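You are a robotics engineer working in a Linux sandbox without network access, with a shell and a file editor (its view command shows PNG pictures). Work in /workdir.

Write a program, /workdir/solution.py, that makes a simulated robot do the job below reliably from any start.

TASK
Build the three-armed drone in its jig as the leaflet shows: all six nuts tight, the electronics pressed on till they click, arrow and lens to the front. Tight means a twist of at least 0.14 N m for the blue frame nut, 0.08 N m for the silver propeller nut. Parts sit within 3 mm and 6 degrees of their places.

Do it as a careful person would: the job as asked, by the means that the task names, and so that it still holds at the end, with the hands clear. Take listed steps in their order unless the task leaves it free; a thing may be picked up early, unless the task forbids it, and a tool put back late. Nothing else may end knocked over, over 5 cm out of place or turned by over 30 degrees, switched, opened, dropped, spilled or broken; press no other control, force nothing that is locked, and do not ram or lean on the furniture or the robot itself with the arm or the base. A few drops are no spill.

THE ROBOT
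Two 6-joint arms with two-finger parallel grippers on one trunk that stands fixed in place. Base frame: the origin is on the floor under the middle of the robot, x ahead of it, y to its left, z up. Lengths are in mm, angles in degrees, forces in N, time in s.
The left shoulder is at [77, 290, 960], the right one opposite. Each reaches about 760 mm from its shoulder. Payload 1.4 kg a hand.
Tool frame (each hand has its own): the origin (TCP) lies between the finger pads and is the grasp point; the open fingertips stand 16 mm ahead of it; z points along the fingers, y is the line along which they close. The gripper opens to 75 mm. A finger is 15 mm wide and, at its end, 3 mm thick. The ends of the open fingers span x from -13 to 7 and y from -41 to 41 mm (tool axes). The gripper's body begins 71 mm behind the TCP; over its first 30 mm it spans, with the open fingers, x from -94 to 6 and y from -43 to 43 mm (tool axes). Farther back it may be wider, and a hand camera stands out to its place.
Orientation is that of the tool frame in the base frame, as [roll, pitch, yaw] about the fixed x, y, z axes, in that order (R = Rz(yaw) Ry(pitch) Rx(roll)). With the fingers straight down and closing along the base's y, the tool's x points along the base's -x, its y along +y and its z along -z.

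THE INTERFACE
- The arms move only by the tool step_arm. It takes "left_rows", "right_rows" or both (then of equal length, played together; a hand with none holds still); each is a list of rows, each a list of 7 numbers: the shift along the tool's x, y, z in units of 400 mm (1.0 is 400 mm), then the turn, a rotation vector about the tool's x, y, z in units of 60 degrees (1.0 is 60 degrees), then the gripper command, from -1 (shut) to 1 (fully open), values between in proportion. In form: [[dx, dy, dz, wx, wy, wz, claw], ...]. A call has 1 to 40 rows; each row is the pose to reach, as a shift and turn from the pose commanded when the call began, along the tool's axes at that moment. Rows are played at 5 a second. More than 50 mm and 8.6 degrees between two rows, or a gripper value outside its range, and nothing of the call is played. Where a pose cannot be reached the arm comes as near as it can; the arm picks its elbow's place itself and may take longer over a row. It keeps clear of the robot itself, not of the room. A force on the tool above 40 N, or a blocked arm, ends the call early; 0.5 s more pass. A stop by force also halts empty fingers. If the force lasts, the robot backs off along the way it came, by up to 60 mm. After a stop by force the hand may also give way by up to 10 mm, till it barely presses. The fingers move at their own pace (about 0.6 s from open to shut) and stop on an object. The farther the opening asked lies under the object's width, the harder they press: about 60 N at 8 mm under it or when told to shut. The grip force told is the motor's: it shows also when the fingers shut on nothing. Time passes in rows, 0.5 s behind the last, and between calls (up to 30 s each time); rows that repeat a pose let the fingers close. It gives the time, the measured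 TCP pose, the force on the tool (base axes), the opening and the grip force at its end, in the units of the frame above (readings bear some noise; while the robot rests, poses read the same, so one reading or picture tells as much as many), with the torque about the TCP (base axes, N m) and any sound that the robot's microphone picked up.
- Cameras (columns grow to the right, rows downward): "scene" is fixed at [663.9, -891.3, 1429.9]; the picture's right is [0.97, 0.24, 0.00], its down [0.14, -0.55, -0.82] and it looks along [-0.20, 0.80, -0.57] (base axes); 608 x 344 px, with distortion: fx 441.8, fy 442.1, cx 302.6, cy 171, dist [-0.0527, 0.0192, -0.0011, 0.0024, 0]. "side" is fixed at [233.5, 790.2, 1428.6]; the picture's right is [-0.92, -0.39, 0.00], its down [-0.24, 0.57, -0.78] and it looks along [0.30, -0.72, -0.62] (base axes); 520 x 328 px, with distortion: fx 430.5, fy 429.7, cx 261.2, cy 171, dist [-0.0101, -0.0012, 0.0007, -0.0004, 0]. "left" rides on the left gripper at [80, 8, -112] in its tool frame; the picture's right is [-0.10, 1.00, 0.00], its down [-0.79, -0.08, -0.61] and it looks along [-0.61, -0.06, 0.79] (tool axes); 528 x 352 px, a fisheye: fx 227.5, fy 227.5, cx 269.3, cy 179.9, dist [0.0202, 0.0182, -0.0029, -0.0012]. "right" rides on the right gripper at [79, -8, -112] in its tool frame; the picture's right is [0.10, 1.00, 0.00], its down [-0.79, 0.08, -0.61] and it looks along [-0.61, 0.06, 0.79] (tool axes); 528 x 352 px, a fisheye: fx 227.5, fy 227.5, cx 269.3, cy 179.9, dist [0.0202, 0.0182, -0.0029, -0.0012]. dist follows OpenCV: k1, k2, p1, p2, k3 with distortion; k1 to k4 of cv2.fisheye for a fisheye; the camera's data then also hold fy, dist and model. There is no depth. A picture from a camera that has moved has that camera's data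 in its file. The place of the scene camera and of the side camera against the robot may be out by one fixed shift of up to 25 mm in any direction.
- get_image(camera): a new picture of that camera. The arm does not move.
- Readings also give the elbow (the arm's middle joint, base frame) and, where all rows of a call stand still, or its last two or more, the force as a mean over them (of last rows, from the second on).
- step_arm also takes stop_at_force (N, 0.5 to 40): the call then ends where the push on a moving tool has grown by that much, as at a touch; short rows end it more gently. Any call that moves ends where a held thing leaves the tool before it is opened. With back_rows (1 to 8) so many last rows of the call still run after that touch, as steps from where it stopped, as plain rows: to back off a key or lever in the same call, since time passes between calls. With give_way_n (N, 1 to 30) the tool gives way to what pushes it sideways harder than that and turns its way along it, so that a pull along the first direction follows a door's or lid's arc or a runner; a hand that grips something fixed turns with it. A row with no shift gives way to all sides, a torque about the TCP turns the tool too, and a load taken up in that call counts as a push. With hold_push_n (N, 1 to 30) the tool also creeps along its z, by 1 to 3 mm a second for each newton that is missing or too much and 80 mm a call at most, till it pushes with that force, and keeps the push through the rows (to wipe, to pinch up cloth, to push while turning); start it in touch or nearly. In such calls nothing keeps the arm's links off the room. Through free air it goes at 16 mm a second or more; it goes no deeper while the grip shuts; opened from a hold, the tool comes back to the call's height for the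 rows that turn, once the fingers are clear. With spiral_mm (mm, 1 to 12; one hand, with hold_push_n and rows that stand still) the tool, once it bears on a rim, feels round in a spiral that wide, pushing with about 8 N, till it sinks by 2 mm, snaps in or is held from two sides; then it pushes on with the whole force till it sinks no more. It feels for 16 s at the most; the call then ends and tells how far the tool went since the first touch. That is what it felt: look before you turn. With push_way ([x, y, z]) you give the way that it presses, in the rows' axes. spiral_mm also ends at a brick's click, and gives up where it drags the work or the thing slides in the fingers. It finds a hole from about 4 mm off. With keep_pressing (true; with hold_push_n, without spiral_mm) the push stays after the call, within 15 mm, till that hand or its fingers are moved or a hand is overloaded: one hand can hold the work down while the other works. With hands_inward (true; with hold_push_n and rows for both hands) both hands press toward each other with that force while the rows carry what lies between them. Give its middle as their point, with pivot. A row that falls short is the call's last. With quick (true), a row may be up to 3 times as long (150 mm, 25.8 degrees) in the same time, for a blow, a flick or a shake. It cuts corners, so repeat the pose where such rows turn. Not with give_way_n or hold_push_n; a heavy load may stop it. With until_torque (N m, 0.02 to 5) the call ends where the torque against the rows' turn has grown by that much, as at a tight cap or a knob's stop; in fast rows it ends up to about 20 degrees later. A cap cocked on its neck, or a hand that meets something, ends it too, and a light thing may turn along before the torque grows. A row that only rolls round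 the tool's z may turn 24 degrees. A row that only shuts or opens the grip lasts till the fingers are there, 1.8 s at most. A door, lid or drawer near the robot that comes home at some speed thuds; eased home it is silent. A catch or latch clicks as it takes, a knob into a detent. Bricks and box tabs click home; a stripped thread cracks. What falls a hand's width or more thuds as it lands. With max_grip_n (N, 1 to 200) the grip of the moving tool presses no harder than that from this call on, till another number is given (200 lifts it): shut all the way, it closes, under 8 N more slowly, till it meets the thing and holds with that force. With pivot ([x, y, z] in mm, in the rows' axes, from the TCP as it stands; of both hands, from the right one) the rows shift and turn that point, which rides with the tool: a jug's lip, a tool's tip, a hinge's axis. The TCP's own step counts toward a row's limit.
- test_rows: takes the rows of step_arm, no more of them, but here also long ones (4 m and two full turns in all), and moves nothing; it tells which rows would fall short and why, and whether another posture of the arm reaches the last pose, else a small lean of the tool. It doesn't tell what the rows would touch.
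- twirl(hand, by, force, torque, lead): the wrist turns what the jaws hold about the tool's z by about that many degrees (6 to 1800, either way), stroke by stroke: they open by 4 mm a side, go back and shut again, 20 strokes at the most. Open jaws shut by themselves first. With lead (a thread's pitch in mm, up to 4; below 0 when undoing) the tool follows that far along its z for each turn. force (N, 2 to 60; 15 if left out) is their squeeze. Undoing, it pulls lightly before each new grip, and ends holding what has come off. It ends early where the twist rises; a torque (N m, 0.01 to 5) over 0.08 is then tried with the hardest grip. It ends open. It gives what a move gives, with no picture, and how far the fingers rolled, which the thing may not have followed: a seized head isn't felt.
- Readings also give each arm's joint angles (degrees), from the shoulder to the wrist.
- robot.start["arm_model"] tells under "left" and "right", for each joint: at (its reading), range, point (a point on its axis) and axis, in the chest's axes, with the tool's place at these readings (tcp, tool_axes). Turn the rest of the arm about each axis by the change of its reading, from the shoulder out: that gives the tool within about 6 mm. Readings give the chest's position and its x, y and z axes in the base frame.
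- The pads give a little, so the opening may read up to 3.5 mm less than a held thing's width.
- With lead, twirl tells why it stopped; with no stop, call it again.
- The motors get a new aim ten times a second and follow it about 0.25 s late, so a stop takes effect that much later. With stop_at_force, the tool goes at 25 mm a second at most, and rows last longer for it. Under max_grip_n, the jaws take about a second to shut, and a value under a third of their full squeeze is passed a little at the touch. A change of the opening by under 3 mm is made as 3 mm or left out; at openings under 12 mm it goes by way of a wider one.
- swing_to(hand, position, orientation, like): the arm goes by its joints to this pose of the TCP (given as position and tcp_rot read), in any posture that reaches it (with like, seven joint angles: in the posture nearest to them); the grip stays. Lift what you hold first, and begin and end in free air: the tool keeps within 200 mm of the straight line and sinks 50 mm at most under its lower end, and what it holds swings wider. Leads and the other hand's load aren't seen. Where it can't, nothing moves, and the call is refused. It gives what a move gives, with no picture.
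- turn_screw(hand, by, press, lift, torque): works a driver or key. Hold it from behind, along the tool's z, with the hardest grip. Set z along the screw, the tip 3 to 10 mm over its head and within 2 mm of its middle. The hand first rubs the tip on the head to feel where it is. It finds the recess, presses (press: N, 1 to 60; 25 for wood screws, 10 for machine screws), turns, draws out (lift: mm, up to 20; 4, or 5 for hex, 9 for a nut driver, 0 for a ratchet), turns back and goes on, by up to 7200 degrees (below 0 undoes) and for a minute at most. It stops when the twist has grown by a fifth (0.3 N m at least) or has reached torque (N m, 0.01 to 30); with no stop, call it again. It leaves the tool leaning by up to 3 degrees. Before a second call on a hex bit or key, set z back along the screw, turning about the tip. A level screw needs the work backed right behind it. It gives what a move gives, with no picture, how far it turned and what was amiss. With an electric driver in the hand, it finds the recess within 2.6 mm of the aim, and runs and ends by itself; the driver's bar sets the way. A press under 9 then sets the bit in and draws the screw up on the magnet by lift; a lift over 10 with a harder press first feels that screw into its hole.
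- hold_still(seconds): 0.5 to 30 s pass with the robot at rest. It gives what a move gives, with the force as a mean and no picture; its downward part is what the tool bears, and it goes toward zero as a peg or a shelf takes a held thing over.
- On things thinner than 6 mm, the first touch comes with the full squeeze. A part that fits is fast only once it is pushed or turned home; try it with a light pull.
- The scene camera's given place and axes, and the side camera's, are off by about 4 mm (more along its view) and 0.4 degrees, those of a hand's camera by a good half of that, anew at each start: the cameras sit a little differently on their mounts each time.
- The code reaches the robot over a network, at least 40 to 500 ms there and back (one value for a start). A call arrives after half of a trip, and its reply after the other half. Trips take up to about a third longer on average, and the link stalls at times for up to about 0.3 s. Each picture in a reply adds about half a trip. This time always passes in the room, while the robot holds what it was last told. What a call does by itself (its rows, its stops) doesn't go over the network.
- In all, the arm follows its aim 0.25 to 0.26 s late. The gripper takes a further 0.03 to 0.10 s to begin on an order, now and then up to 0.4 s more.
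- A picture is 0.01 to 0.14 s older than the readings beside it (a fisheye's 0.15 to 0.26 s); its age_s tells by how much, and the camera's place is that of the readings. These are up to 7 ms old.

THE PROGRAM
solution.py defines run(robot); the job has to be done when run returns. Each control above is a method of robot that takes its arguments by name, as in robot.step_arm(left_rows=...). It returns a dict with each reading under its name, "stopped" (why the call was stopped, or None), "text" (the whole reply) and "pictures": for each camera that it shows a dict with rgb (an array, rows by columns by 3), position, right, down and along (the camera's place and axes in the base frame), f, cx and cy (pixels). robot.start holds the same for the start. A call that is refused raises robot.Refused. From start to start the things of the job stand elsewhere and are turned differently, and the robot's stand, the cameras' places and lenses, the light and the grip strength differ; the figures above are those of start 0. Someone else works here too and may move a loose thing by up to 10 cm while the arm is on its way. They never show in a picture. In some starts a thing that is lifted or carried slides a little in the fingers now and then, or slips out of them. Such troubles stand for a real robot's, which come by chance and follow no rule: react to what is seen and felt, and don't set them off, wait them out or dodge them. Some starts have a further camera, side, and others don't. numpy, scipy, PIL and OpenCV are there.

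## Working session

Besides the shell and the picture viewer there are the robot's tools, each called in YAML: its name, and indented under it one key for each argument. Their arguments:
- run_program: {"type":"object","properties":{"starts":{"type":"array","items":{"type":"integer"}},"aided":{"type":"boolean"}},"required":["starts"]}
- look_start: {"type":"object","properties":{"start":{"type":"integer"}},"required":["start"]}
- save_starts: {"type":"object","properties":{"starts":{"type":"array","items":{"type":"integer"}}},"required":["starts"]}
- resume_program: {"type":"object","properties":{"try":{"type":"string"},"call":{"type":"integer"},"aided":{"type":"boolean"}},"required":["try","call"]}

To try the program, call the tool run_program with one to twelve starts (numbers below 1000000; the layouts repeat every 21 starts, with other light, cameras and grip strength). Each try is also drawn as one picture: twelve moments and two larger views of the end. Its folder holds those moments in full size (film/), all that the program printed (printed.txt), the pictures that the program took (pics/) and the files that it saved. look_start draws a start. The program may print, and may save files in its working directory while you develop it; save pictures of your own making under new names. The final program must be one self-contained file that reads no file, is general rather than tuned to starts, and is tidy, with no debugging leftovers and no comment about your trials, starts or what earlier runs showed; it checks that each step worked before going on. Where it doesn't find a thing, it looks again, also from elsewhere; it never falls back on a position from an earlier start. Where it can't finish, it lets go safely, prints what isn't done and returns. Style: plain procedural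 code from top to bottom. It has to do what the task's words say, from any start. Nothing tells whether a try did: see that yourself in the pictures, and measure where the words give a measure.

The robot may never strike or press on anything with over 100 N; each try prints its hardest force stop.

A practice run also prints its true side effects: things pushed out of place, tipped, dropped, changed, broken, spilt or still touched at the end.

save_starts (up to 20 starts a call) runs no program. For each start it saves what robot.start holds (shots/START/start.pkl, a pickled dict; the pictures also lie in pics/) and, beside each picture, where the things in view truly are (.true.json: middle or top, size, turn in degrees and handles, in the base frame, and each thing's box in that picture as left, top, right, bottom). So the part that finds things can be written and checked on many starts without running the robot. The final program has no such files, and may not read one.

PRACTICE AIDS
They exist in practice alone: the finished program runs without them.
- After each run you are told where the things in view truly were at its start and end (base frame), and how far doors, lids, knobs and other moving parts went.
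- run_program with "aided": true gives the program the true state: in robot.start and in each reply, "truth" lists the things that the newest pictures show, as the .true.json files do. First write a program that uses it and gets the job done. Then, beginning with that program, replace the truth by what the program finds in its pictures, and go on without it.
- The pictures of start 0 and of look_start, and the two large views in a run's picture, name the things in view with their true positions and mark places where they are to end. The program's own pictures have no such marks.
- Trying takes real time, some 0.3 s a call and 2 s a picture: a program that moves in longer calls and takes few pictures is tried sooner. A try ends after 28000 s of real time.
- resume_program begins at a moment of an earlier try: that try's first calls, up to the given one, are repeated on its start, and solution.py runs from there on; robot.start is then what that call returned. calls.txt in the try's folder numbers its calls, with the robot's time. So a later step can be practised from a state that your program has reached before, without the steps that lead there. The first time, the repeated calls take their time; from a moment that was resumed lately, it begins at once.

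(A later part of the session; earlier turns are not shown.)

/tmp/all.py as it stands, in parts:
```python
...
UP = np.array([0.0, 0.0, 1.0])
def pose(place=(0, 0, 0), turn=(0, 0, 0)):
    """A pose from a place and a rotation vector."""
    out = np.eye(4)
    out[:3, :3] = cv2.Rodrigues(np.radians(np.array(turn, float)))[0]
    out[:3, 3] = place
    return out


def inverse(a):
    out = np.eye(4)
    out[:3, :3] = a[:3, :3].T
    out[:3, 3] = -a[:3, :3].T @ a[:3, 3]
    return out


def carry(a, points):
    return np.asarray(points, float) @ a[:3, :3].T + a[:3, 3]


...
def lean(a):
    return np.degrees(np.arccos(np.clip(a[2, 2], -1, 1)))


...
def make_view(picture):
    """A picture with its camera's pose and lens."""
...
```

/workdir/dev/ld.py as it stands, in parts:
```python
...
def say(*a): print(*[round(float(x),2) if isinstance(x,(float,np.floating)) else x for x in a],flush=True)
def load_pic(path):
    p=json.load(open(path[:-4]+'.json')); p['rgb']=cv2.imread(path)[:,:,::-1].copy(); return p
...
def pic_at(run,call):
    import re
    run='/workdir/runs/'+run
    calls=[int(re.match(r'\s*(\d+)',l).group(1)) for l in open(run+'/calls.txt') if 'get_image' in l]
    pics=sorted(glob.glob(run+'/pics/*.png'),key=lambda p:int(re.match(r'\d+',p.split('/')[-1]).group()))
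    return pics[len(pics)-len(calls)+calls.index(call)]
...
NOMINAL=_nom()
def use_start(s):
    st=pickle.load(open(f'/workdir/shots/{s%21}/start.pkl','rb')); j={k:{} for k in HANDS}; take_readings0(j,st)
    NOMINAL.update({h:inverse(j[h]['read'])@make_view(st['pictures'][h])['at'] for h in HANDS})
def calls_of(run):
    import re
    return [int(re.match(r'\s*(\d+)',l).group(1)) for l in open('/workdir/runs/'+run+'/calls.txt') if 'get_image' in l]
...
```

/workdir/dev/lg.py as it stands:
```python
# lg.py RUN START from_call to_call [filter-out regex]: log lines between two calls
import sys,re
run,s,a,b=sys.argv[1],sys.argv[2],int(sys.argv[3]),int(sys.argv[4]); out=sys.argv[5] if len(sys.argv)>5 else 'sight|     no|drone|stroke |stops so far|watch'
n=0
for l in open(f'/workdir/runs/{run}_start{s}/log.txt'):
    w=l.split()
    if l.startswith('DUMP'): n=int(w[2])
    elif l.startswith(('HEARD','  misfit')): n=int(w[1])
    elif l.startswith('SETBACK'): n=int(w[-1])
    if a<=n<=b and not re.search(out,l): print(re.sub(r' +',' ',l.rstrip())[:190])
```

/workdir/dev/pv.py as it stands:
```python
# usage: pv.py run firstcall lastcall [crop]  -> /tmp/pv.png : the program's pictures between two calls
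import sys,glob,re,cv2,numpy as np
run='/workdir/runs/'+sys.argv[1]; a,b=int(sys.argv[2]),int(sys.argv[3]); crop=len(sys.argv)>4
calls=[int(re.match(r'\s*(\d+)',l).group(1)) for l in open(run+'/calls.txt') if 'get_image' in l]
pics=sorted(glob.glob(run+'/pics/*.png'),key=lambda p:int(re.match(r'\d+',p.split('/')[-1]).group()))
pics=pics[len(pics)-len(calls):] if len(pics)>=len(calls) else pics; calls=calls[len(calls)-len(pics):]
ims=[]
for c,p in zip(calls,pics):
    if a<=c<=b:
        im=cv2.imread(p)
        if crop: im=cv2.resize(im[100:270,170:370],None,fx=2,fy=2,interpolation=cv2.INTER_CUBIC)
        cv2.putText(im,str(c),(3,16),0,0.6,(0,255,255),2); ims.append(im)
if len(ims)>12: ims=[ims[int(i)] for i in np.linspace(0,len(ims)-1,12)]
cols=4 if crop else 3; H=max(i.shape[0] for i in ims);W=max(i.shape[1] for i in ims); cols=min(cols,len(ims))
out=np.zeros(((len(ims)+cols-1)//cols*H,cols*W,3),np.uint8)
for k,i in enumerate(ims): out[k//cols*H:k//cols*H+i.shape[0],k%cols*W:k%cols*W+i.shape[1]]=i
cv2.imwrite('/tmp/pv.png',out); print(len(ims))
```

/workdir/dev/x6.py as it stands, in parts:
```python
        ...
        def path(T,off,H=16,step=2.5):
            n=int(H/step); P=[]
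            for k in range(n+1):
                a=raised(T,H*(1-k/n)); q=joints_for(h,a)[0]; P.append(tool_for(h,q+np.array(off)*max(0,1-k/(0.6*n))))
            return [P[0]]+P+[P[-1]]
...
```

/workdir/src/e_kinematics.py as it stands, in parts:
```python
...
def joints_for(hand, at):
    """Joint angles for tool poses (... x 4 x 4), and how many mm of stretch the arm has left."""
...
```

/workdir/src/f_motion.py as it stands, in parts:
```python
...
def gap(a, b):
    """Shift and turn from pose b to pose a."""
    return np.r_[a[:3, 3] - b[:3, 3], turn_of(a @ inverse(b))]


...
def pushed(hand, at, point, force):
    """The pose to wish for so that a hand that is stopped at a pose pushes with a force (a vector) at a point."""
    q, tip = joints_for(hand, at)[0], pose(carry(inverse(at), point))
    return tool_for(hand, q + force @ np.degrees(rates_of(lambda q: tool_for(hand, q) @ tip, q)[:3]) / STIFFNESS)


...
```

View /tmp/pv1.png

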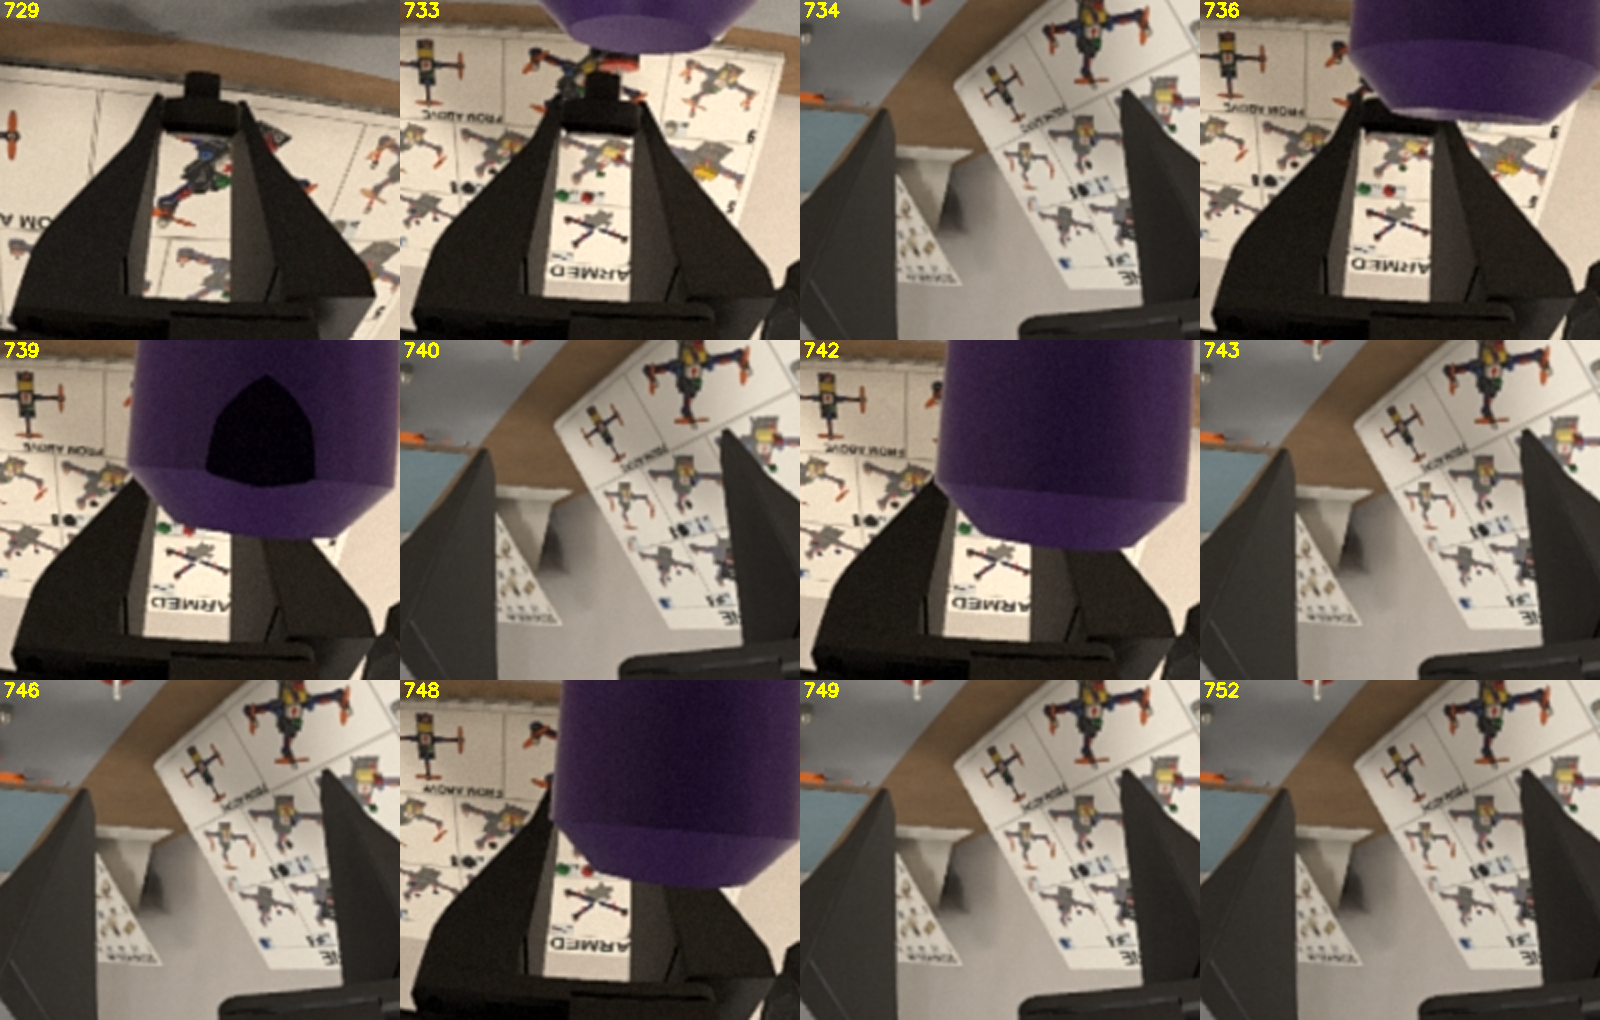

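View /tmp/pv.png

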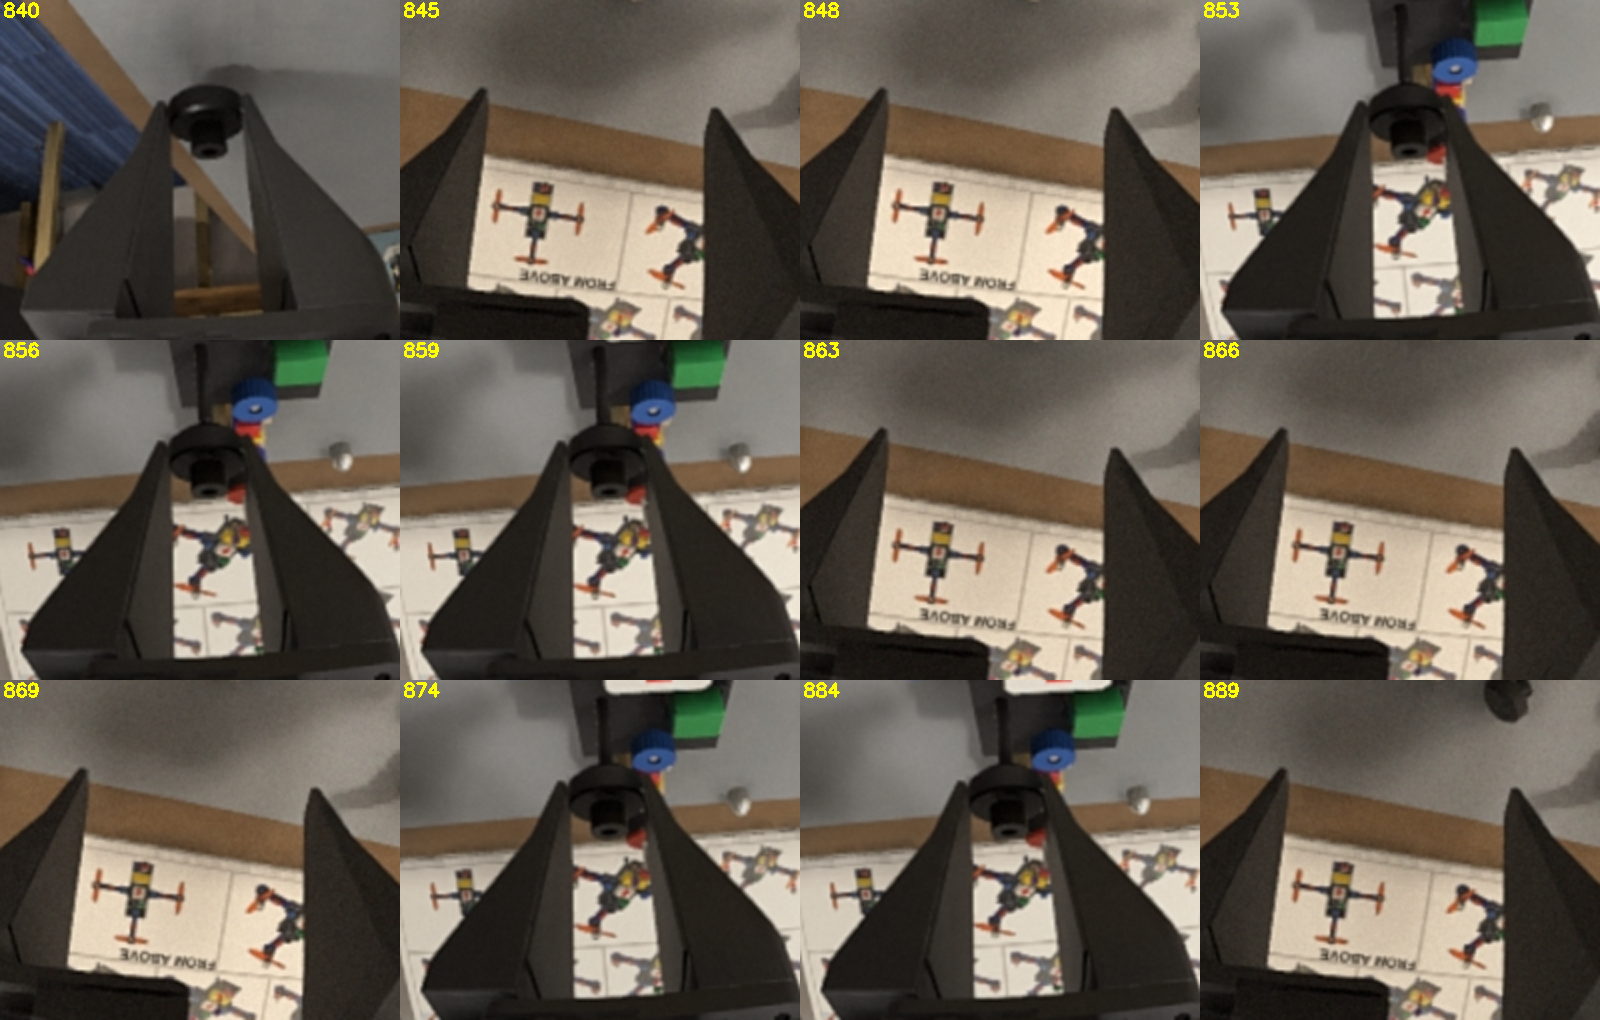

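```bash
cd /workdir; python dev/lg.py 051 81 657 765 'sight|held |drone \[|depth|watch|     no' | cut -c1-170 | head -90
```

```text
DUMP seat9 657 t 1475.2
PLAN camera left 3.4 True (0, 0, 10, 5.5) [366.54 270.99]
take camera left (0, 0, 10, 5.5) 0.87 [-0.97 -0.26 1.33 0.13 0.12 1.67] [374.89 151.29 743.4 ]
 TRUTH nose camera [-161.2 -84.73 9. ] [19.0, 26.0, 21.0] -75.6 {'tilt': 0, 'foot_top_z': [742.0, 763.0]}
 miss [ 0.41 -1.16 0.66] 0.82 None 7.7
 miss [-0.22 1.97 7.7 ] 0.78 -0.02 7.7
 miss [-0.62 1.61 -0.63] 0.8 -0.02 7.7
 width 17.8 [-0.95 1.35 0.81 -0.1 -0.02 -0.59]
DUMP held9 669 t 1499.7
 corner [np.float64(5.0), np.float64(5.0), np.float64(5.0), np.float64(5.0)] [-0.02 1.41 -0. ]
 misfit 674 [-2.16 -2.14 -7.85 0.24 0.83 -0.15] F [0.1 0.3 0.5] lag [1.33 1.36 1.67] at [-73.63 3.27 54.61]
 misfit 677 [-0.02 0.04 -9.35 -0.14 0.11 -0.27] F [-0.5 0.1 0.2] lag [1.54 0.54 2.52] at [-76.65 3.13 56.03]
 slid [ 0.54 0.23 -1.43 0.09 -0.67 0.06] 0.59
 misfit 682 [ 0.17 -0.5 0.52 -0.6 0.54 0.07] F [ 0.2 -0.9 4.6] lag [ 5.98 -5.04 4.98] at [-74.74 5.34 44.02]
 misfit 684 [ 0.18 -0.55 0.22 -0.93 1.04 0.15] F [ 0.2 -0.9 4.6] lag [ 5.98 -5.04 4.98] at [-74.67 5.45 44.39]
CHECK camera 0.66 [ 0.08 -0.76 0.33 -1.07 0.27 0.73]
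 TRUTH nose camera [-82.48 4.97 55. ] [19.0, 26.0, 21.0] -90.6 {'tilt': 0, 'foot_top_z': [787.0, 808.0]}
CHECK camera 0.66 [ 0.11 -0.69 -0.1 -1.23 0.25 1.23]
 TRUTH nose camera [-82.48 4.97 55. ] [19.0, 26.0, 21.0] -90.6 {'tilt': 0, 'foot_top_z': [787.0, 808.0]}
 hold left 0 51.71 15.0
TOP PRESS right
 hold left 0 56.45 14.92
 holding lag [-8.06 -3.71 21.43 -0.79 2.16 -0.11] F [-1.8 -0.7 12. ] T [ 0.05 -0.03 -0.03] w 21.6
 press 5 [-1.31 0.51 -3.03 -0.35 0.17 -0.1 ] [0.9 0.6 4.6]
 press 8 [-1.91 0.39 -5.87 -0.09 0.03 -0.1 ] [-0.6 -0.8 7.2]
HEARD 702 1562.6 ['stops so far: 1', 'stopped in row 4 (right hand): the arm was blocked (hand on something outside); the commanded pose is now the measured one']
HEARD 703 1563.5 ['stops so far: 1']
HEARD 704 1564.4 ['stops so far: 1']
 press 11 [ 2.65 6.83 2.47 1.95 -1.16 -0.27] [ 0.7 -0.5 0.6]
HEARD 705 1565.5 ['stops so far: 1']
 unloaded [ 0.41 1.33 -2.85 0.66 -0.44 -0.18] [0.7 1.4 1. ]
HEARD 706 1567.2 ['stops so far: 1']
HEARD 707 1569.5 ['stops so far: 1']
HEARD 708 1572.4 ['stops so far: 1']
CHECK camera 0.71 [ 0.13 1.47 -0. 0.48 0.19 -1.32]
 TRUTH nose camera [-83.2 4.27 55. ] [19.0, 26.0, 21.0] -88.6 {'tilt': 0, 'foot_top_z': [787.0, 808.0]}
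 hold left 0 51.55 15.0
TOP PRESS right
HEARD 711 1576.4 ['stops so far: 1']
HEARD 712 1577.7 ['stops so far: 1']
HEARD 713 1580.6 ['stops so far: 1']
HEARD 715 1584.8 ['stops so far: 1']
 hold left 0 51.45 15.0
HEARD 716 1587.8 ['stops so far: 1']
HEARD 717 1591.7 ['stops so far: 1']
HEARD 718 1593.0 ['stops so far: 1']
HEARD 719 1595.1 ['stops so far: 1']
 holding lag [ 3.25 1.19 16.66 0.3 -0.7 0.01] F [-0.2 0.6 14.5] T [-0.11 0.03 0. ] w 21.6
HEARD 720 1596.6 ['stops so far: 1']
 press 5 [-2.2 -0.59 -2.18 -0.37 0.34 0.15] [ 0.9 -0.1 5.4]
HEARD 721 1598.1 ['stops so far: 1']
 press 8 [-3.29 -0.94 -3.54 -0.46 0.38 0.05] [2.3 3. 7.1]
HEARD 722 1600.1 ['stops so far: 2', 'stopped in row 4 (right hand): the arm was blocked (hand on something outside); the commanded pose is now the measured one']
HEARD 723 1601.0 ['stops so far: 2']
HEARD 724 1601.9 ['stops so far: 2']
 press 11 [ 2.25 5.43 4.55 1.72 -0.77 -0.26] [ 0.3 0.5 -0.3]
HEARD 725 1603.0 ['stops so far: 2']
 unloaded [-0.4 -0.03 -0.87 -0.09 0.03 -0.2 ] [-0.9 -0.3 1.8]
HEARD 726 1604.7 ['stops so far: 2']
HEARD 727 1606.8 ['stops so far: 2']
HEARD 728 1609.7 ['stops so far: 2']
CHECK controller 0.79 [-0.12 0.67 0.42 -0.55 1.96 0.49]
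 TRUTH flight controller [-0.54 -2.96 50. ] [34.0, 34.0, 14.0] -90.6 {'tilt': 0, 'foot_top_z': [786.0, 800.0]}
TOP PRESS left
HEARD 731 1616.7 ['stops so far: 2']
HEARD 732 1619.6 ['stops so far: 2']
HEARD 733 1622.5 ['stops so far: 2']
HEARD 735 1626.8 ['stops so far: 2']
HEARD 736 1628.3 ['stops so far: 2']
 press 5 [ 0.1 0.1 -0.2 0. -0. -0. ] [0.4 0.1 5.4]
HEARD 737 1629.8 ['stops so far: 2']
 press 8 [-0.2 -0.61 -0.5 0. -0. -0.1 ] [0.4 1.1 9.3]
HEARD 738 1631.4 ['stops so far: 2']
 press 11 [ 0.1 0.3 -0.81 0.09 0.1 -0.1 ] [ 1. 0.4 11.3]
HEARD 739 1632.9 ['stops so far: 2']
 press 14 [-0.21 0.2 -1.3 0. -0. -0. ] [-0.4 -0.2 15. ]
HEARD 740 1634.4 ['stops so far: 2']
 press 17 [-0.3 -0.21 -1.5 0.09 0.11 0. ] [-0.1 0.1 15. ]
HEARD 741 1635.9 ['stops so far: 2']
 press 20 [-0.3 -0.21 -1.9 0.09 0.1 -0.1 ] [ 0.6 0.2 20.6]
HEARD 742 1637.4 ['stops so far: 2']
 press 23 [-0.19 0.1 -2.21 -0.02 0.3 -0. ] [-0.4 0.1 23.1]
HEARD 743 1638.9 ['stops so far: 2']
 press 26 [-0.3 0.3 -2.6 -0.01 0.2 -0. ] [-0.1 -0.3 25.8]
HEARD 744 1640.4 ['stops so far: 2']
 press 29 [-0.69 -0.51 -2.91 -0.02 0.39 -0.1 ] [-0.2 0.8 27.1]
HEARD 745 1641.8 ['stops so far: 2']
 press 32 [-1.2 -0.32 -3.82 0.27 0.51 -0.1 ] [-0.7 0.9 29.6]
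HEARD 746 1645.0 ['stops so far: 2']
 unloaded [-0.6 0.29 -0.01 0.09 0.1 0. ] [-1.4 -0.4 2.5]
```

```bash
cd /workdir; python dev/pv.py 051_start81 668 760 crop; python - <<'E'
import cv2
i=cv2.imread('/tmp/pv.png'); cv2.imwrite('/tmp/pv.png',cv2.resize(i,None,fx=0.8,fy=0.8,interpolation=cv2.INTER_AREA))
E
```

```text
12
```

View /tmp/pv.png

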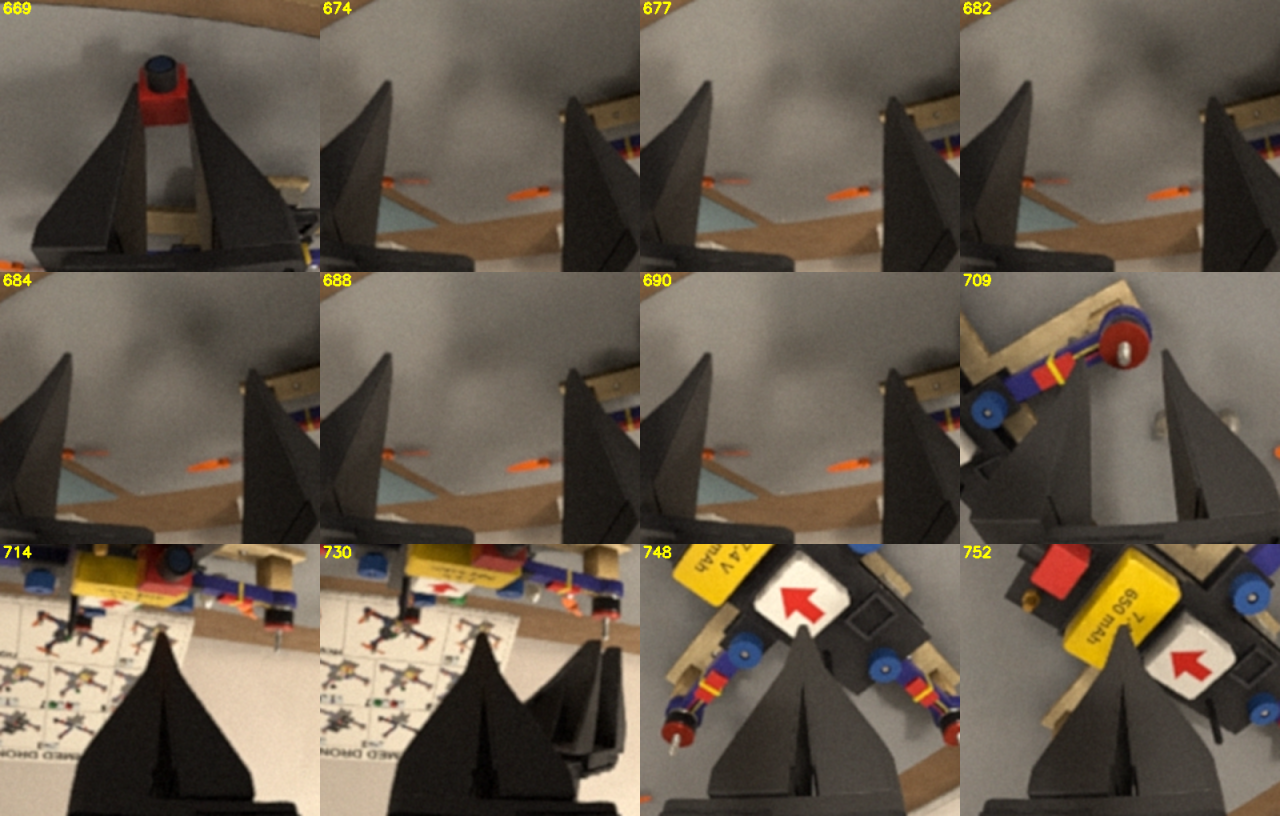

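```bash
cd /workdir; sed -n '700,706p' runs/051_start81/calls.txt | cut -c1-400; grep -h -B2 -A3 "was blocked" runs/051_start*/log.txt runs/046_start*/log.txt | grep -v "stops so far: [0-9]*'\]$" | cut -c1-170 | head -90
```

```text
700 1559.1 s step_arm
701 1560.6 s step_arm
702 1562.6 s step_arm
703 1563.5 s swing_to
704 1564.4 s swing_to
705 1565.5 s step_arm
706 1567.2 s step_arm
  press 8 [-0.88 -0.48 -1.01 -0.08  0.19  0.13] [0.2 1.5 7.9]
  press 11 [-1.25 -1.88 -2.34 -0.22  0.39  0.09] [ 0.4  0.6 11.9]
HEARD 619 1463.2 ['stops so far: 1', 'stopped in row 4 (right hand): the arm was blocked; the commanded pose is now the measured one']
  press 14 [ 1.08 -1.02  1.21 -0.05 -0.29 -0.48] [-0.2  0.2 -0.8]
--
    sight [0.71] [1467.] [-0.86  0.2  -0.08 -0.09  0.22 -0.02]
  hold left 2 28.09 7.09
HEARD 705 1500.3 ['stops so far: 1', 'stopped in row 7 (left hand): the arm was blocked; the commanded pose is now the measured one']
  holding lag [-0.1  -0.3  -0.1   0.02 -0.05 -0.01] F [-0.7 -0.4 -0.2] T [ 0.02 -0.06  0.03] w 21.6
--
  misfit 668 [-0.02  0.22  0.73  0.13 -0.26  0.09] F [-0.5  0.   4.2] lag [ 5.42 -9.75 13.1 ] at [-75.08   6.58  43.98]
  hold right 2 48.27 12.87
HEARD 672 1440.8 ['stops so far: 1', 'stopped in row 7 (right hand): the arm was blocked; the commanded pose is now the measured one']
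  holding lag [ 0.3   0.1  -0.2   0.04  0.05  0.07] F [-0.6  0.4  0.4] T [-0.06 -0.21 -0.13] w 21.4
--
    sight [0.8] [1494.] [-0.57  0.61  0.4   0.13  0.02  0.11]
  hold left 2 27.07 6.95
HEARD 612 1353.0 ['stops so far: 1', 'stopped in row 7 (left hand): the arm was blocked; the commanded pose is now the measured one']
  holding lag [-0.1   0.   -0.3  -0.09 -0.04  0.  ] F [-0.9 -1.4  0.8] T [-0.03 -0.04  0.02] w 21.6
--
  press 14 [-4.33  1.52 -6.32  0.7   0.99 -0.29] [-1.6  1.  12.3]
HEARD 733 1571.8 ['heard: snap', 'stops so far: 2', 'stopped in row 4 (left hand): the arm was blocked; the commanded pose is now the measured one']
  press 17 [ 0.99  0.6  -1.61  0.04  0.25  0.27] [0.6 0.  0.4]
--
  miss [-10.31   0.51 -12.81] 0.73 None 1.89
SETBACK the fingers do not get round the frame nut 397
HEARD 400 857.3 ['stops so far: 1', "stopped in row 32 (left hand): the arm was blocked (arm near the robot's body); the commanded pose is now the measured one"]
    sight [0.76] [1041.] [-0.09  0.18 -0.15 -0.11  0.23 -0.03]
--
HEARD 430 896.7 ['stops so far: 2', "stopped in row 31 (left hand): the arm was blocked (arm near the robot's body); the commanded pose is now the measured one"]
    sight [0.76] [1036.] [ 0.07 -0.03 -0.04 -0.05  0.12  0.03]
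--
HEARD 521 1032.6 ['stops so far: 3', "stopped in row 32 (left hand): the arm was blocked (arm near the robot's body); the commanded pose is now the measured one"]
    sight [0.76] [1053.] [-0.2   0.16 -0.05 -0.05  0.09  0.03]
--
  press 5 [-1.31  0.51 -3.03 -0.35  0.17 -0.1 ] [0.9 0.6 4.6]
  press 8 [-1.91  0.39 -5.87 -0.09  0.03 -0.1 ] [-0.6 -0.8  7.2]
HEARD 702 1562.6 ['stops so far: 1', 'stopped in row 4 (right hand): the arm was blocked (hand on something outside); the commanded pose is now the measured one']
  press 11 [ 2.65  6.83  2.47  1.95 -1.16 -0.27] [ 0.7 -0.5  0.6]
--
  press 8 [-3.29 -0.94 -3.54 -0.46  0.38  0.05] [2.3 3.  7.1]
HEARD 722 1600.1 ['stops so far: 2', 'stopped in row 4 (right hand): the arm was blocked (hand on something outside); the commanded pose is now the measured one']
  press 11 [ 2.25  5.43  4.55  1.72 -0.77 -0.26] [ 0.3  0.5 -0.3]
--
  press 20 [-41.77 -57.47 -99.96 -16.19  10.5    0.95] [1.4 2.9 6.5]
HEARD 876 1876.6 ['stops so far: 3', 'stopped in row 4 (right hand): the arm was blocked (hand on something outside); the commanded pose is now the measured one']
  press 23 [-37.44 -49.44 -93.99 -14.02   9.54   0.87] [ 1.1 -0.2  0.2]
--
  press 11 [ -2.67  -4.68 -10.18  -1.46   0.82  -0.2 ] [1.4 0.5 8.8]
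HEARD 897 1914.3 ['stops so far: 4', 'stopped in row 4 (right hand): the arm was blocked (hand on something outside); the commanded pose is now the measured one']
  press 14 [ 6.88 -0.54 -1.56  0.92 -1.18 -1.  ] [ 0.2 -0.4  0.2]
--
  press 8 [-3.93 -2.04 -7.21 -1.01  0.81  0.2 ] [-0.5 -1.5  6.2]
HEARD 938 1997.2 ['stops so far: 5', 'stopped in row 4 (right hand): the arm was blocked (hand on something outside); the commanded pose is now the measured one']
  press 11 [ 1.62  4.98  1.58  1.65 -0.69 -0.06] [-0.4 -0.9 -0.4]
--
  press 23 [-4.11  4.96 -5.59  1.57  0.47 -0.11] [-0.5 -0.9 22.4]
  press 26 [-4.2   5.87 -6.2   1.68  0.47 -0.1 ] [ 0.   0.4 24.4]
HEARD 457 1036.3 ['stops so far: 1', 'stopped in row 4 (left hand): the arm was blocked (hand on something outside); the commanded pose is now the measured one']
  press 29 [-1.05 -2.92  1.02 -0.49  0.06 -0.48] [-0.3  1.4  0.9]
--
  press 14 [-3.04  1.33 -2.5   0.19  0.58 -0.19] [ 0.5  1.2 13. ]
HEARD 625 1384.6 ['stops so far: 2', 'stopped in row 4 (left hand): the arm was blocked (hand on something outside); the commanded pose is now the measured one']
  press 17 [ 1.99 -1.55  2.03 -0.29 -0.86  0.54] [-0.1 -0.6 -0.7]
--
  press 11 [-0.89  3.85 -3.45  0.87  0.3   0.13] [ 0.1 -0.8 11.3]
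HEARD 734 1589.9 ['heard: snap', 'stops so far: 3', 'stopped in row 4 (left hand): the arm was blocked; the commanded pose is now the measured one']
  press 14 [ 0.8   0.52 -1.3  -0.    0.    0.1 ] [ 0.1 -0.4 -0.5]
--
  press 20 [-3.43  1.15 -3.87  0.41  1.3   0.01] [ 0.1  0.9 18.1]
  press 23 [-6.24  1.04 -6.04  0.33  1.39 -0.24] [ 0.8 -1.7 22. ]
HEARD 746 1519.8 ['stops so far: 1', 'stopped in row 4 (left hand): the arm was blocked (hand on something outside); the commanded pose is now the measured one']
  press 26 [ 1.66 -1.27  0.97 -0.7  -0.51  0.41] [-1.4 -0.5  1.3]
--
  press 23 [-4.45  4.28 -6.41  0.51  1.1   0.08] [ 0.2 -0.2 21.8]
HEARD 772 1561.5 ['stops so far: 2', 'stopped in row 4 (left hand): the arm was blocked (hand on something outside); the commanded pose is now the measured one']
  press 26 [ 2.68  1.25  1.05 -0.26 -0.4   0.45] [-0.4  0.6  0.5]
--
  press 26 [-4.91  1.21 -9.16  0.72  1.43 -0.17] [ 0.7 -1.  24.4]
  press 29 [ -6.45   1.75 -13.29   0.96   1.84  -0.23] [ 0.6 -1.  27.3]
HEARD 648 1302.2 ['stops so far: 1', 'stopped in row 4 (left hand): the arm was blocked (hand on something outside); the commanded pose is now the measured one']
  press 32 [ 2.28  0.02  2.02  0.52 -0.89  0.27] [-0.9  0.8  2.1]
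--
  press 29 [ -7.47   0.95 -14.24   0.59   2.22  -0.37] [ 1.  -0.3 26.7]
HEARD 686 1359.4 ['stops so far: 2', 'stopped in row 4 (left hand): the arm was blocked (hand on something outside); the commanded pose is now the measured one']
  press 32 [ 1.35 -0.28  1.64  0.38 -0.39  0.05] [-0.2  0.   0.2]
--
  press 29 [ -7.55   0.99 -14.56   0.86   2.04  -0.26] [-0.2 -0.7 26.6]
HEARD 733 1432.4 ['stops so far: 3', 'stopped in row 4 (left hand): the arm was blocked (hand on something outside); the commanded pose is now the measured one']
  press 32 [ 1.5  -1.13  1.46  0.61 -0.79  0.22] [-0.4 -0.2  0.5]
```

```bash
cd /workdir; cat dev/xlib2.py; cat dev/x45.py
```

```text
import pickle, time, json
np.set_printoptions(suppress=True,precision=2,linewidth=200)
_LOG=open('log.txt','w')
def say(*a): print(*[round(float(x),2) if isinstance(x,(float,np.floating)) else x for x in a],flush=True,file=_LOG)
NAMES={'motor arm':('arm',0,(31.65,0,22)),'orange propeller':('propeller',0,(0,0,4)),'upper frame plate':('plate',90,(-7,0,18)),'blue frame nut':('frame nut',0,(0,0,6)),'silver propeller nut':('propeller nut',0,(0,0,9.4)),'flight controller':('controller',90,(0,0,7)),'flight battery':('battery',90,(0,0,9)),'nose camera':('camera',90,(-4.7,0,10.3))}
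def truth_parts(truth):
    out=[]
    for t in truth:
        if t['name'] not in NAMES: continue
        k,dy,c=NAMES[t['name']]; out.append(dict(kind=k,state='loose',at=pose(t['centre'],[0,0,t['yaw']+dy])@pose(-np.array(c))))
    return out
def dump(job,name):
    n=job['robot'].n
    pickle.dump({k:v for k,v in job.items() if k not in("robot","views","troubles")},open('%s_%d.pkl'%(name,n),'wb')); say('DUMP',name,n,'t',job['robot'].last.get('t'))
def restore(robot,path):
    job=pickle.load(open(path,'rb')); job['robot']=robot; job['troubles']=(Setback,robot.Refused); job.setdefault('to_come',[]); robot.n=int(path[:-4].split('_')[-1]); return job
def of(job,kind,state='loose'): return [p for p in job['parts'] if p['kind']==kind and p['state']==state]
def state(job,h,tag): say(tag,'lag',gap(job[h]['read'],job[h]['aim']),'F',job[h]['force'],'T',job[h]['torque'],'w',job[h]['width'])
class Timed:
    def __init__(s,r): s.r=r; s.t={}; s.start=s.last=r.start; s.Refused=r.Refused; s.t0=time.time(); s.truth=r.start.get('truth'); s.n=0; s.pics=0
    def __getattr__(s,n):
        def f(**k):
            t=time.time(); r=getattr(s.r,n)(**k); s.n+=1; e=s.t.setdefault(n,[0,0]); e[0]+=1; e[1]+=time.time()-t
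            if 't' in r: s.last=r
            s.truth=r.get('truth') or s.truth
            if n=='get_image': s.pics+=1
            else:
                l=[x for x in r['text'].split('\n') if x and not x.startswith(('left_','right_','left joints allow','right joints allow','chest','t:','truth'))]
                if l: say('HEARD',s.n,r.get('t'),l)
            return r
        return f
    def report(s): say('TIME',time.time()-s.t0,'cpu',time.process_time(),'sim',s.last.get('t'),{k:(a,round(b)) for k,(a,b) in s.t.items()})
def truth(job,near,name=''):
    T=[t for t in getattr(job['robot'],'truth',None) or [] if name in t['name']]
    if T: t=min(T,key=lambda t:np.linalg.norm(np.array(t['centre'])-near)); say('   TRUTH',t['name'],carry(inverse(job['jig']),t['centre']),t.get('size'),wrap(t.get('yaw',0)-heading(job['jig'])),{k:v for k,v in t.items() if k not in('box','name','centre','size','yaw')})
def resume(robot,path,n):
    """job from a dump, brought to the state after call n"""
    robot=Timed(robot); job=restore(robot,path); robot.n=n; take_readings(job,robot.start); return robot,job
def tr(job,near,name=''):
    job['robot'].get_image(camera='left' if near[1]>0 else 'right'); truth(job,near,name)
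def index_of(job,seat): return [s is seat for s in job['seats']].index(True)-1
def upgrade(job):
    """a dump of an older version"""
    if 'built' in job:
        k=len(job.pop('built'))-1
        for i,s in enumerate(job['seats']): s.update(done=i<k,tries=0)
        job['seats'].insert(0,leaflet(job['parts'][0])[0])
    for a,b in dict(in_vain=[],drags=0,unheard=0,target=None,to_come=[]).items(): job.setdefault(a,b)
    for old,new in zip(job['seats'][1:],leaflet(job['parts'][0])[1:]):
        if not old['done']: old.update({a:b for a,b in new.items() if a not in('part','yaw','done') and (a!='base' or a not in old)})
    LEARNT.update({h:job['model'][OWN[h]] for h in HANDS})
    return job
def finish(job):
    dump(job,'end'); recover(job)
    for hand in HANDS: park(job,hand)
    job['robot'].report()
def take_up(robot,path,n=None):
    robot=Timed(robot); job=restore(robot,'/workdir/runs/'+path); take_readings(job,dict(robot.start,text=''))
    return upgrade(job)
def opening_moves(robot,room_first=False):
    robot=Timed(robot); job=begin(robot); find_jig(job); find_parts(job, calibrate(job) + survey(job), *table_area(job))
    job.update(seats=leaflet(job["parts"][0]))
    if room_first: make_room(job)
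    return job
def only(job,which):
    for k,seat in enumerate(job['seats'][1:]):
        if k not in which and not seat['done']: seat.update(done=True)
    assemble(job)
def take_up_auto(robot,run):
    import glob,os
    best=None
    for f in glob.glob('/workdir/runs/%s_start*/log.txt'%run):
        for l in open(f):
            w=l.split()
            if l.startswith('DUMP') and -0.01<robot.start['t']-float(w[4])<6:
                p=os.path.dirname(f)+'/%s_%s.pkl'%(w[1],w[2]); j=pickle.load(open(p,'rb'))
                d=sum(np.linalg.norm(j[h]['read'][:3,3]-robot.start[h+'_position']) for h in HANDS)+0.01*(robot.start['t']-float(w[4]))
                if best is None or d<best[0]: best=(d,p)
    say('TAKE UP',*best); return take_up(robot,best[1][len('/workdir/runs/'):])

_run=run
def run(robot):
    try: _run(robot)
    except Exception: say(__import__('traceback').format_exc())
```

```bash
cd /workdir; cat > /tmp/blk.py <<'E'
exec(open('/workdir/dev/ld.py').read())
import re,os
rows=[]
for run in sorted(glob.glob('/workdir/runs/051_start*')+glob.glob('/workdir/runs/046_start*')):
    L=open(run+'/log.txt').read().split('\n'); name=os.path.basename(run)
    use_start(int(name.split('start')[1])); C=calls_of(name)
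    n=0; hand=None; i=0; what=''
    while i<len(L):
        l=L[i]; w=l.split()
        if l.startswith('DUMP'): n=int(w[2])
        elif l.startswith(('HEARD','  misfit')): n=int(w[1])
        if l.startswith('PLAN'): hand='left' if ' left ' in l else 'right'; what=w[1]
        if l.startswith('TOP PRESS'): hand=w[2]; what='TOP'
        if l.startswith('  press 5 '):
            j=i; last=None; blocked=False; snap_=False; calls=[]
            while not L[j].startswith('  unloaded'):
                if L[j].startswith('  press'): last=L[j]
                if 'blocked' in L[j]: blocked=True
                if 'snap' in L[j]: snap_=True
                if L[j].startswith('HEARD'): calls.append(int(L[j].split()[1]))
                j+=1
            if calls:
                cs=[c for c in C if c<calls[0] and hand in pic_at(name,c)]
                p=load_pic(pic_at(name,cs[-1])); read=make_view(p)['at']@inverse(NOMINAL[hand])
                F=int(last.split()[1]); pt=carry(read,[1,0,15]) if what=='TOP' else carry(read,[1,0,12])-[0,0,10]
                cmd=pushed(hand,read,pt,-F*UP); g=gap(cmd,read); dq=joints_for(hand,cmd)[0]-joints_for(hand,read)[0]
                rows.append((blocked,np.linalg.norm(g[:3]),name,what,hand,F,snap_,round(lean(read@pose(turn=[0,180,0]))),np.linalg.norm(g[3:]),dq))
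            i=j
        i+=1
for r in sorted(rows,key=lambda r:r[1])[-50:]: say(*r)
E
python /tmp/blk.py
```

```text
True 149.68 046_start15 receiver left 23 False 54 25.8 [ 0.    8.48  4.9   8.89 13.4   0.26]
True 151.41 046_start38 TOP left 23 False 31 26.56 [-0.    8.96  5.6  11.99 -0.02 -0.05]
True 152.06 046_start11 receiver left 26 False 28 24.78 [ 0.    9.82  5.67  8.99 -4.06 -0.1 ]
True 154.3 046_start27 TOP left 32 False 18 24.82 [ 0.   11.55  6.54  6.71  1.11  0.32]
True 155.01 046_start11 receiver left 26 False 29 25.45 [-0.    9.83  5.72  9.57 -4.17 -0.07]
False 155.24 046_start15 TOP right 32 False 20 26.24 [ 0.   11.19  6.63  8.4   1.09  0.27]
True 155.5 046_start27 TOP left 32 False 18 25.11 [ 0.   11.58  6.57  6.94  1.17  0.33]
True 156.63 046_start12 receiver left 32 False 20 24.54 [ 0.   11.65  6.47  6.22  2.23 -0.38]
True 156.87 046_start27 TOP left 32 False 19 25.49 [ 0.   11.59  6.6   7.26  1.36  0.39]
True 158.45 046_start12 receiver left 32 False 20 25.02 [-0.   11.67  6.52  6.64  1.65 -0.52]
True 159.28 046_start12 receiver left 32 False 20 25.19 [ 0.   11.7   6.53  6.76  1.66 -0.54]
True 159.29 046_start38 controller left 32 False 20 25.77 [-0.   11.43  6.54  7.76 -1.31  0.03]
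True 159.87 046_start12 receiver left 32 False 21 25.43 [ 0.   11.68  6.55  6.98  2.17 -0.5 ]
True 160.1 046_start19 controller right 32 False 20 25.4 [ 0.   11.65  6.54  7.11  1.46 -0.24]
True 160.88 046_start15 receiver left 29 False 23 25.76 [ 0.   10.99  6.21  8.47 -1.53  0.24]
True 160.94 046_start10 battery left 29 False 33 26.73 [ 0.   10.52  6.1   9.06  8.02  0.39]
True 162.81 046_start15 receiver left 29 False 25 26.39 [-0.   10.9   6.23  9.04 -3.47 -0.07]
True 165.97 046_start16 receiver left 26 False 34 29.14 [ 0.    9.4   5.93 13.44 -4.34  0.18]
True 166.19 046_start7 TOP left 29 False 28 30.31 [-0.   10.35  6.69 13.27  0.53  0.2 ]
True 168.49 046_start15 receiver left 29 False 27 27.56 [ 0.   10.99  6.34  9.97 -3.93 -0.08]
True 170.55 046_start12 receiver left 32 False 29 28.52 [ 0.   11.61  6.74  9.33  6.31 -0.42]
False 171.03 046_start12 TOP left 32 False 25 30.43 [-0.   11.3   7.03 12.1  -0.17  0.03]
True 171.29 046_start38 battery left 29 False 34 31.23 [ 0.    9.59  6.28 15.05 -4.54 -0.05]
True 171.87 046_start38 receiver left 29 False 26 28.7 [ 0.   10.93  6.44 11.25 -2.09  0.05]
True 171.92 046_start19 receiver left 32 False 25 28.89 [ 0.   11.48  6.77 10.44 -3.53 -0.07]
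True 172.64 046_start16 receiver left 29 False 30 30.03 [ 0.   10.49  6.46 12.83 -3.66  0.17]
True 173.16 046_start16 receiver left 29 False 31 30.15 [ 0.   10.47  6.45 12.93 -4.04  0.11]
True 176.97 046_start16 receiver left 29 False 32 31.04 [ 0.   10.47  6.51 13.73 -4.32  0.13]
True 177.39 046_start12 TOP left 32 False 25 30.88 [ 0.   11.8   7.13 11.94 -0.29 -0.01]
True 177.61 046_start12 TOP left 32 False 25 30.97 [ 0.   11.82  7.14 12.01 -0.24  0.  ]
True 177.85 046_start15 receiver right 29 False 30 30.24 [ 0.   10.89  6.54 12.51  4.13 -0.08]
True 178.09 046_start16 receiver left 29 False 32 31.33 [-0.   10.46  6.53 13.99 -4.37  0.21]
True 178.88 046_start16 receiver left 29 False 33 31.47 [ 0.   10.47  6.53 14.08 -4.85  0.07]
True 179.9 046_start16 receiver left 29 False 33 31.67 [ 0.   10.49  6.56 14.23 -4.84  0.07]
True 180.63 046_start16 receiver left 29 False 34 31.83 [ 0.   10.49  6.57 14.38 -4.85  0.08]
True 180.77 046_start16 receiver left 29 False 34 31.85 [ 0.   10.5   6.57 14.38 -5.02  0.07]
True 181.87 046_start16 receiver left 29 False 34 32.07 [ 0.   10.51  6.59 14.58 -4.88  0.08]
True 182.03 046_start16 receiver left 29 False 34 32.21 [ 0.   10.46  6.59 14.76 -4.85  0.17]
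True 182.18 046_start16 receiver left 29 False 34 32.12 [ 0.   10.52  6.59 14.63 -4.83  0.08]
True 182.21 046_start16 receiver left 29 False 34 32.14 [ 0.   10.52  6.6  14.64 -4.84  0.11]
True 182.46 046_start16 receiver left 29 False 34 32.23 [ 0.   10.5   6.6  14.77 -4.55  0.17]
True 182.71 046_start16 receiver left 32 False 28 31.68 [ 0.   11.57  7.03 12.85 -3.53  0.19]
True 184.3 046_start16 receiver left 32 False 29 31.92 [ 0.   11.6   7.04 13.01 -4.08  0.04]
True 184.58 046_start16 receiver left 32 False 29 32.01 [ 0.   11.6   7.05 13.09 -4.01  0.1 ]
True 185.57 046_start16 receiver left 32 False 29 32.3 [-0.   11.58  7.06 13.38 -4.05  0.13]
True 188.82 046_start12 receiver left 32 False 29 33.07 [ 0.   11.65  7.16 14.04 -2.84  0.47]
True 188.88 046_start12 receiver left 32 False 29 33.13 [ 0.   11.64  7.17 14.13 -2.35  0.58]
True 189.89 046_start12 receiver left 32 False 29 33.39 [ 0.   11.63  7.19 14.35 -2.59  0.57]
True 191.93 046_start16 receiver left 32 False 32 33.85 [ 0.   11.55  7.16 14.73 -5.49 -0.09]
True 237.01 051_start81 TOP right 23 False 54 40.78 [ 0.   10.3   6.96 23.52 -0.28 -0.08]
```

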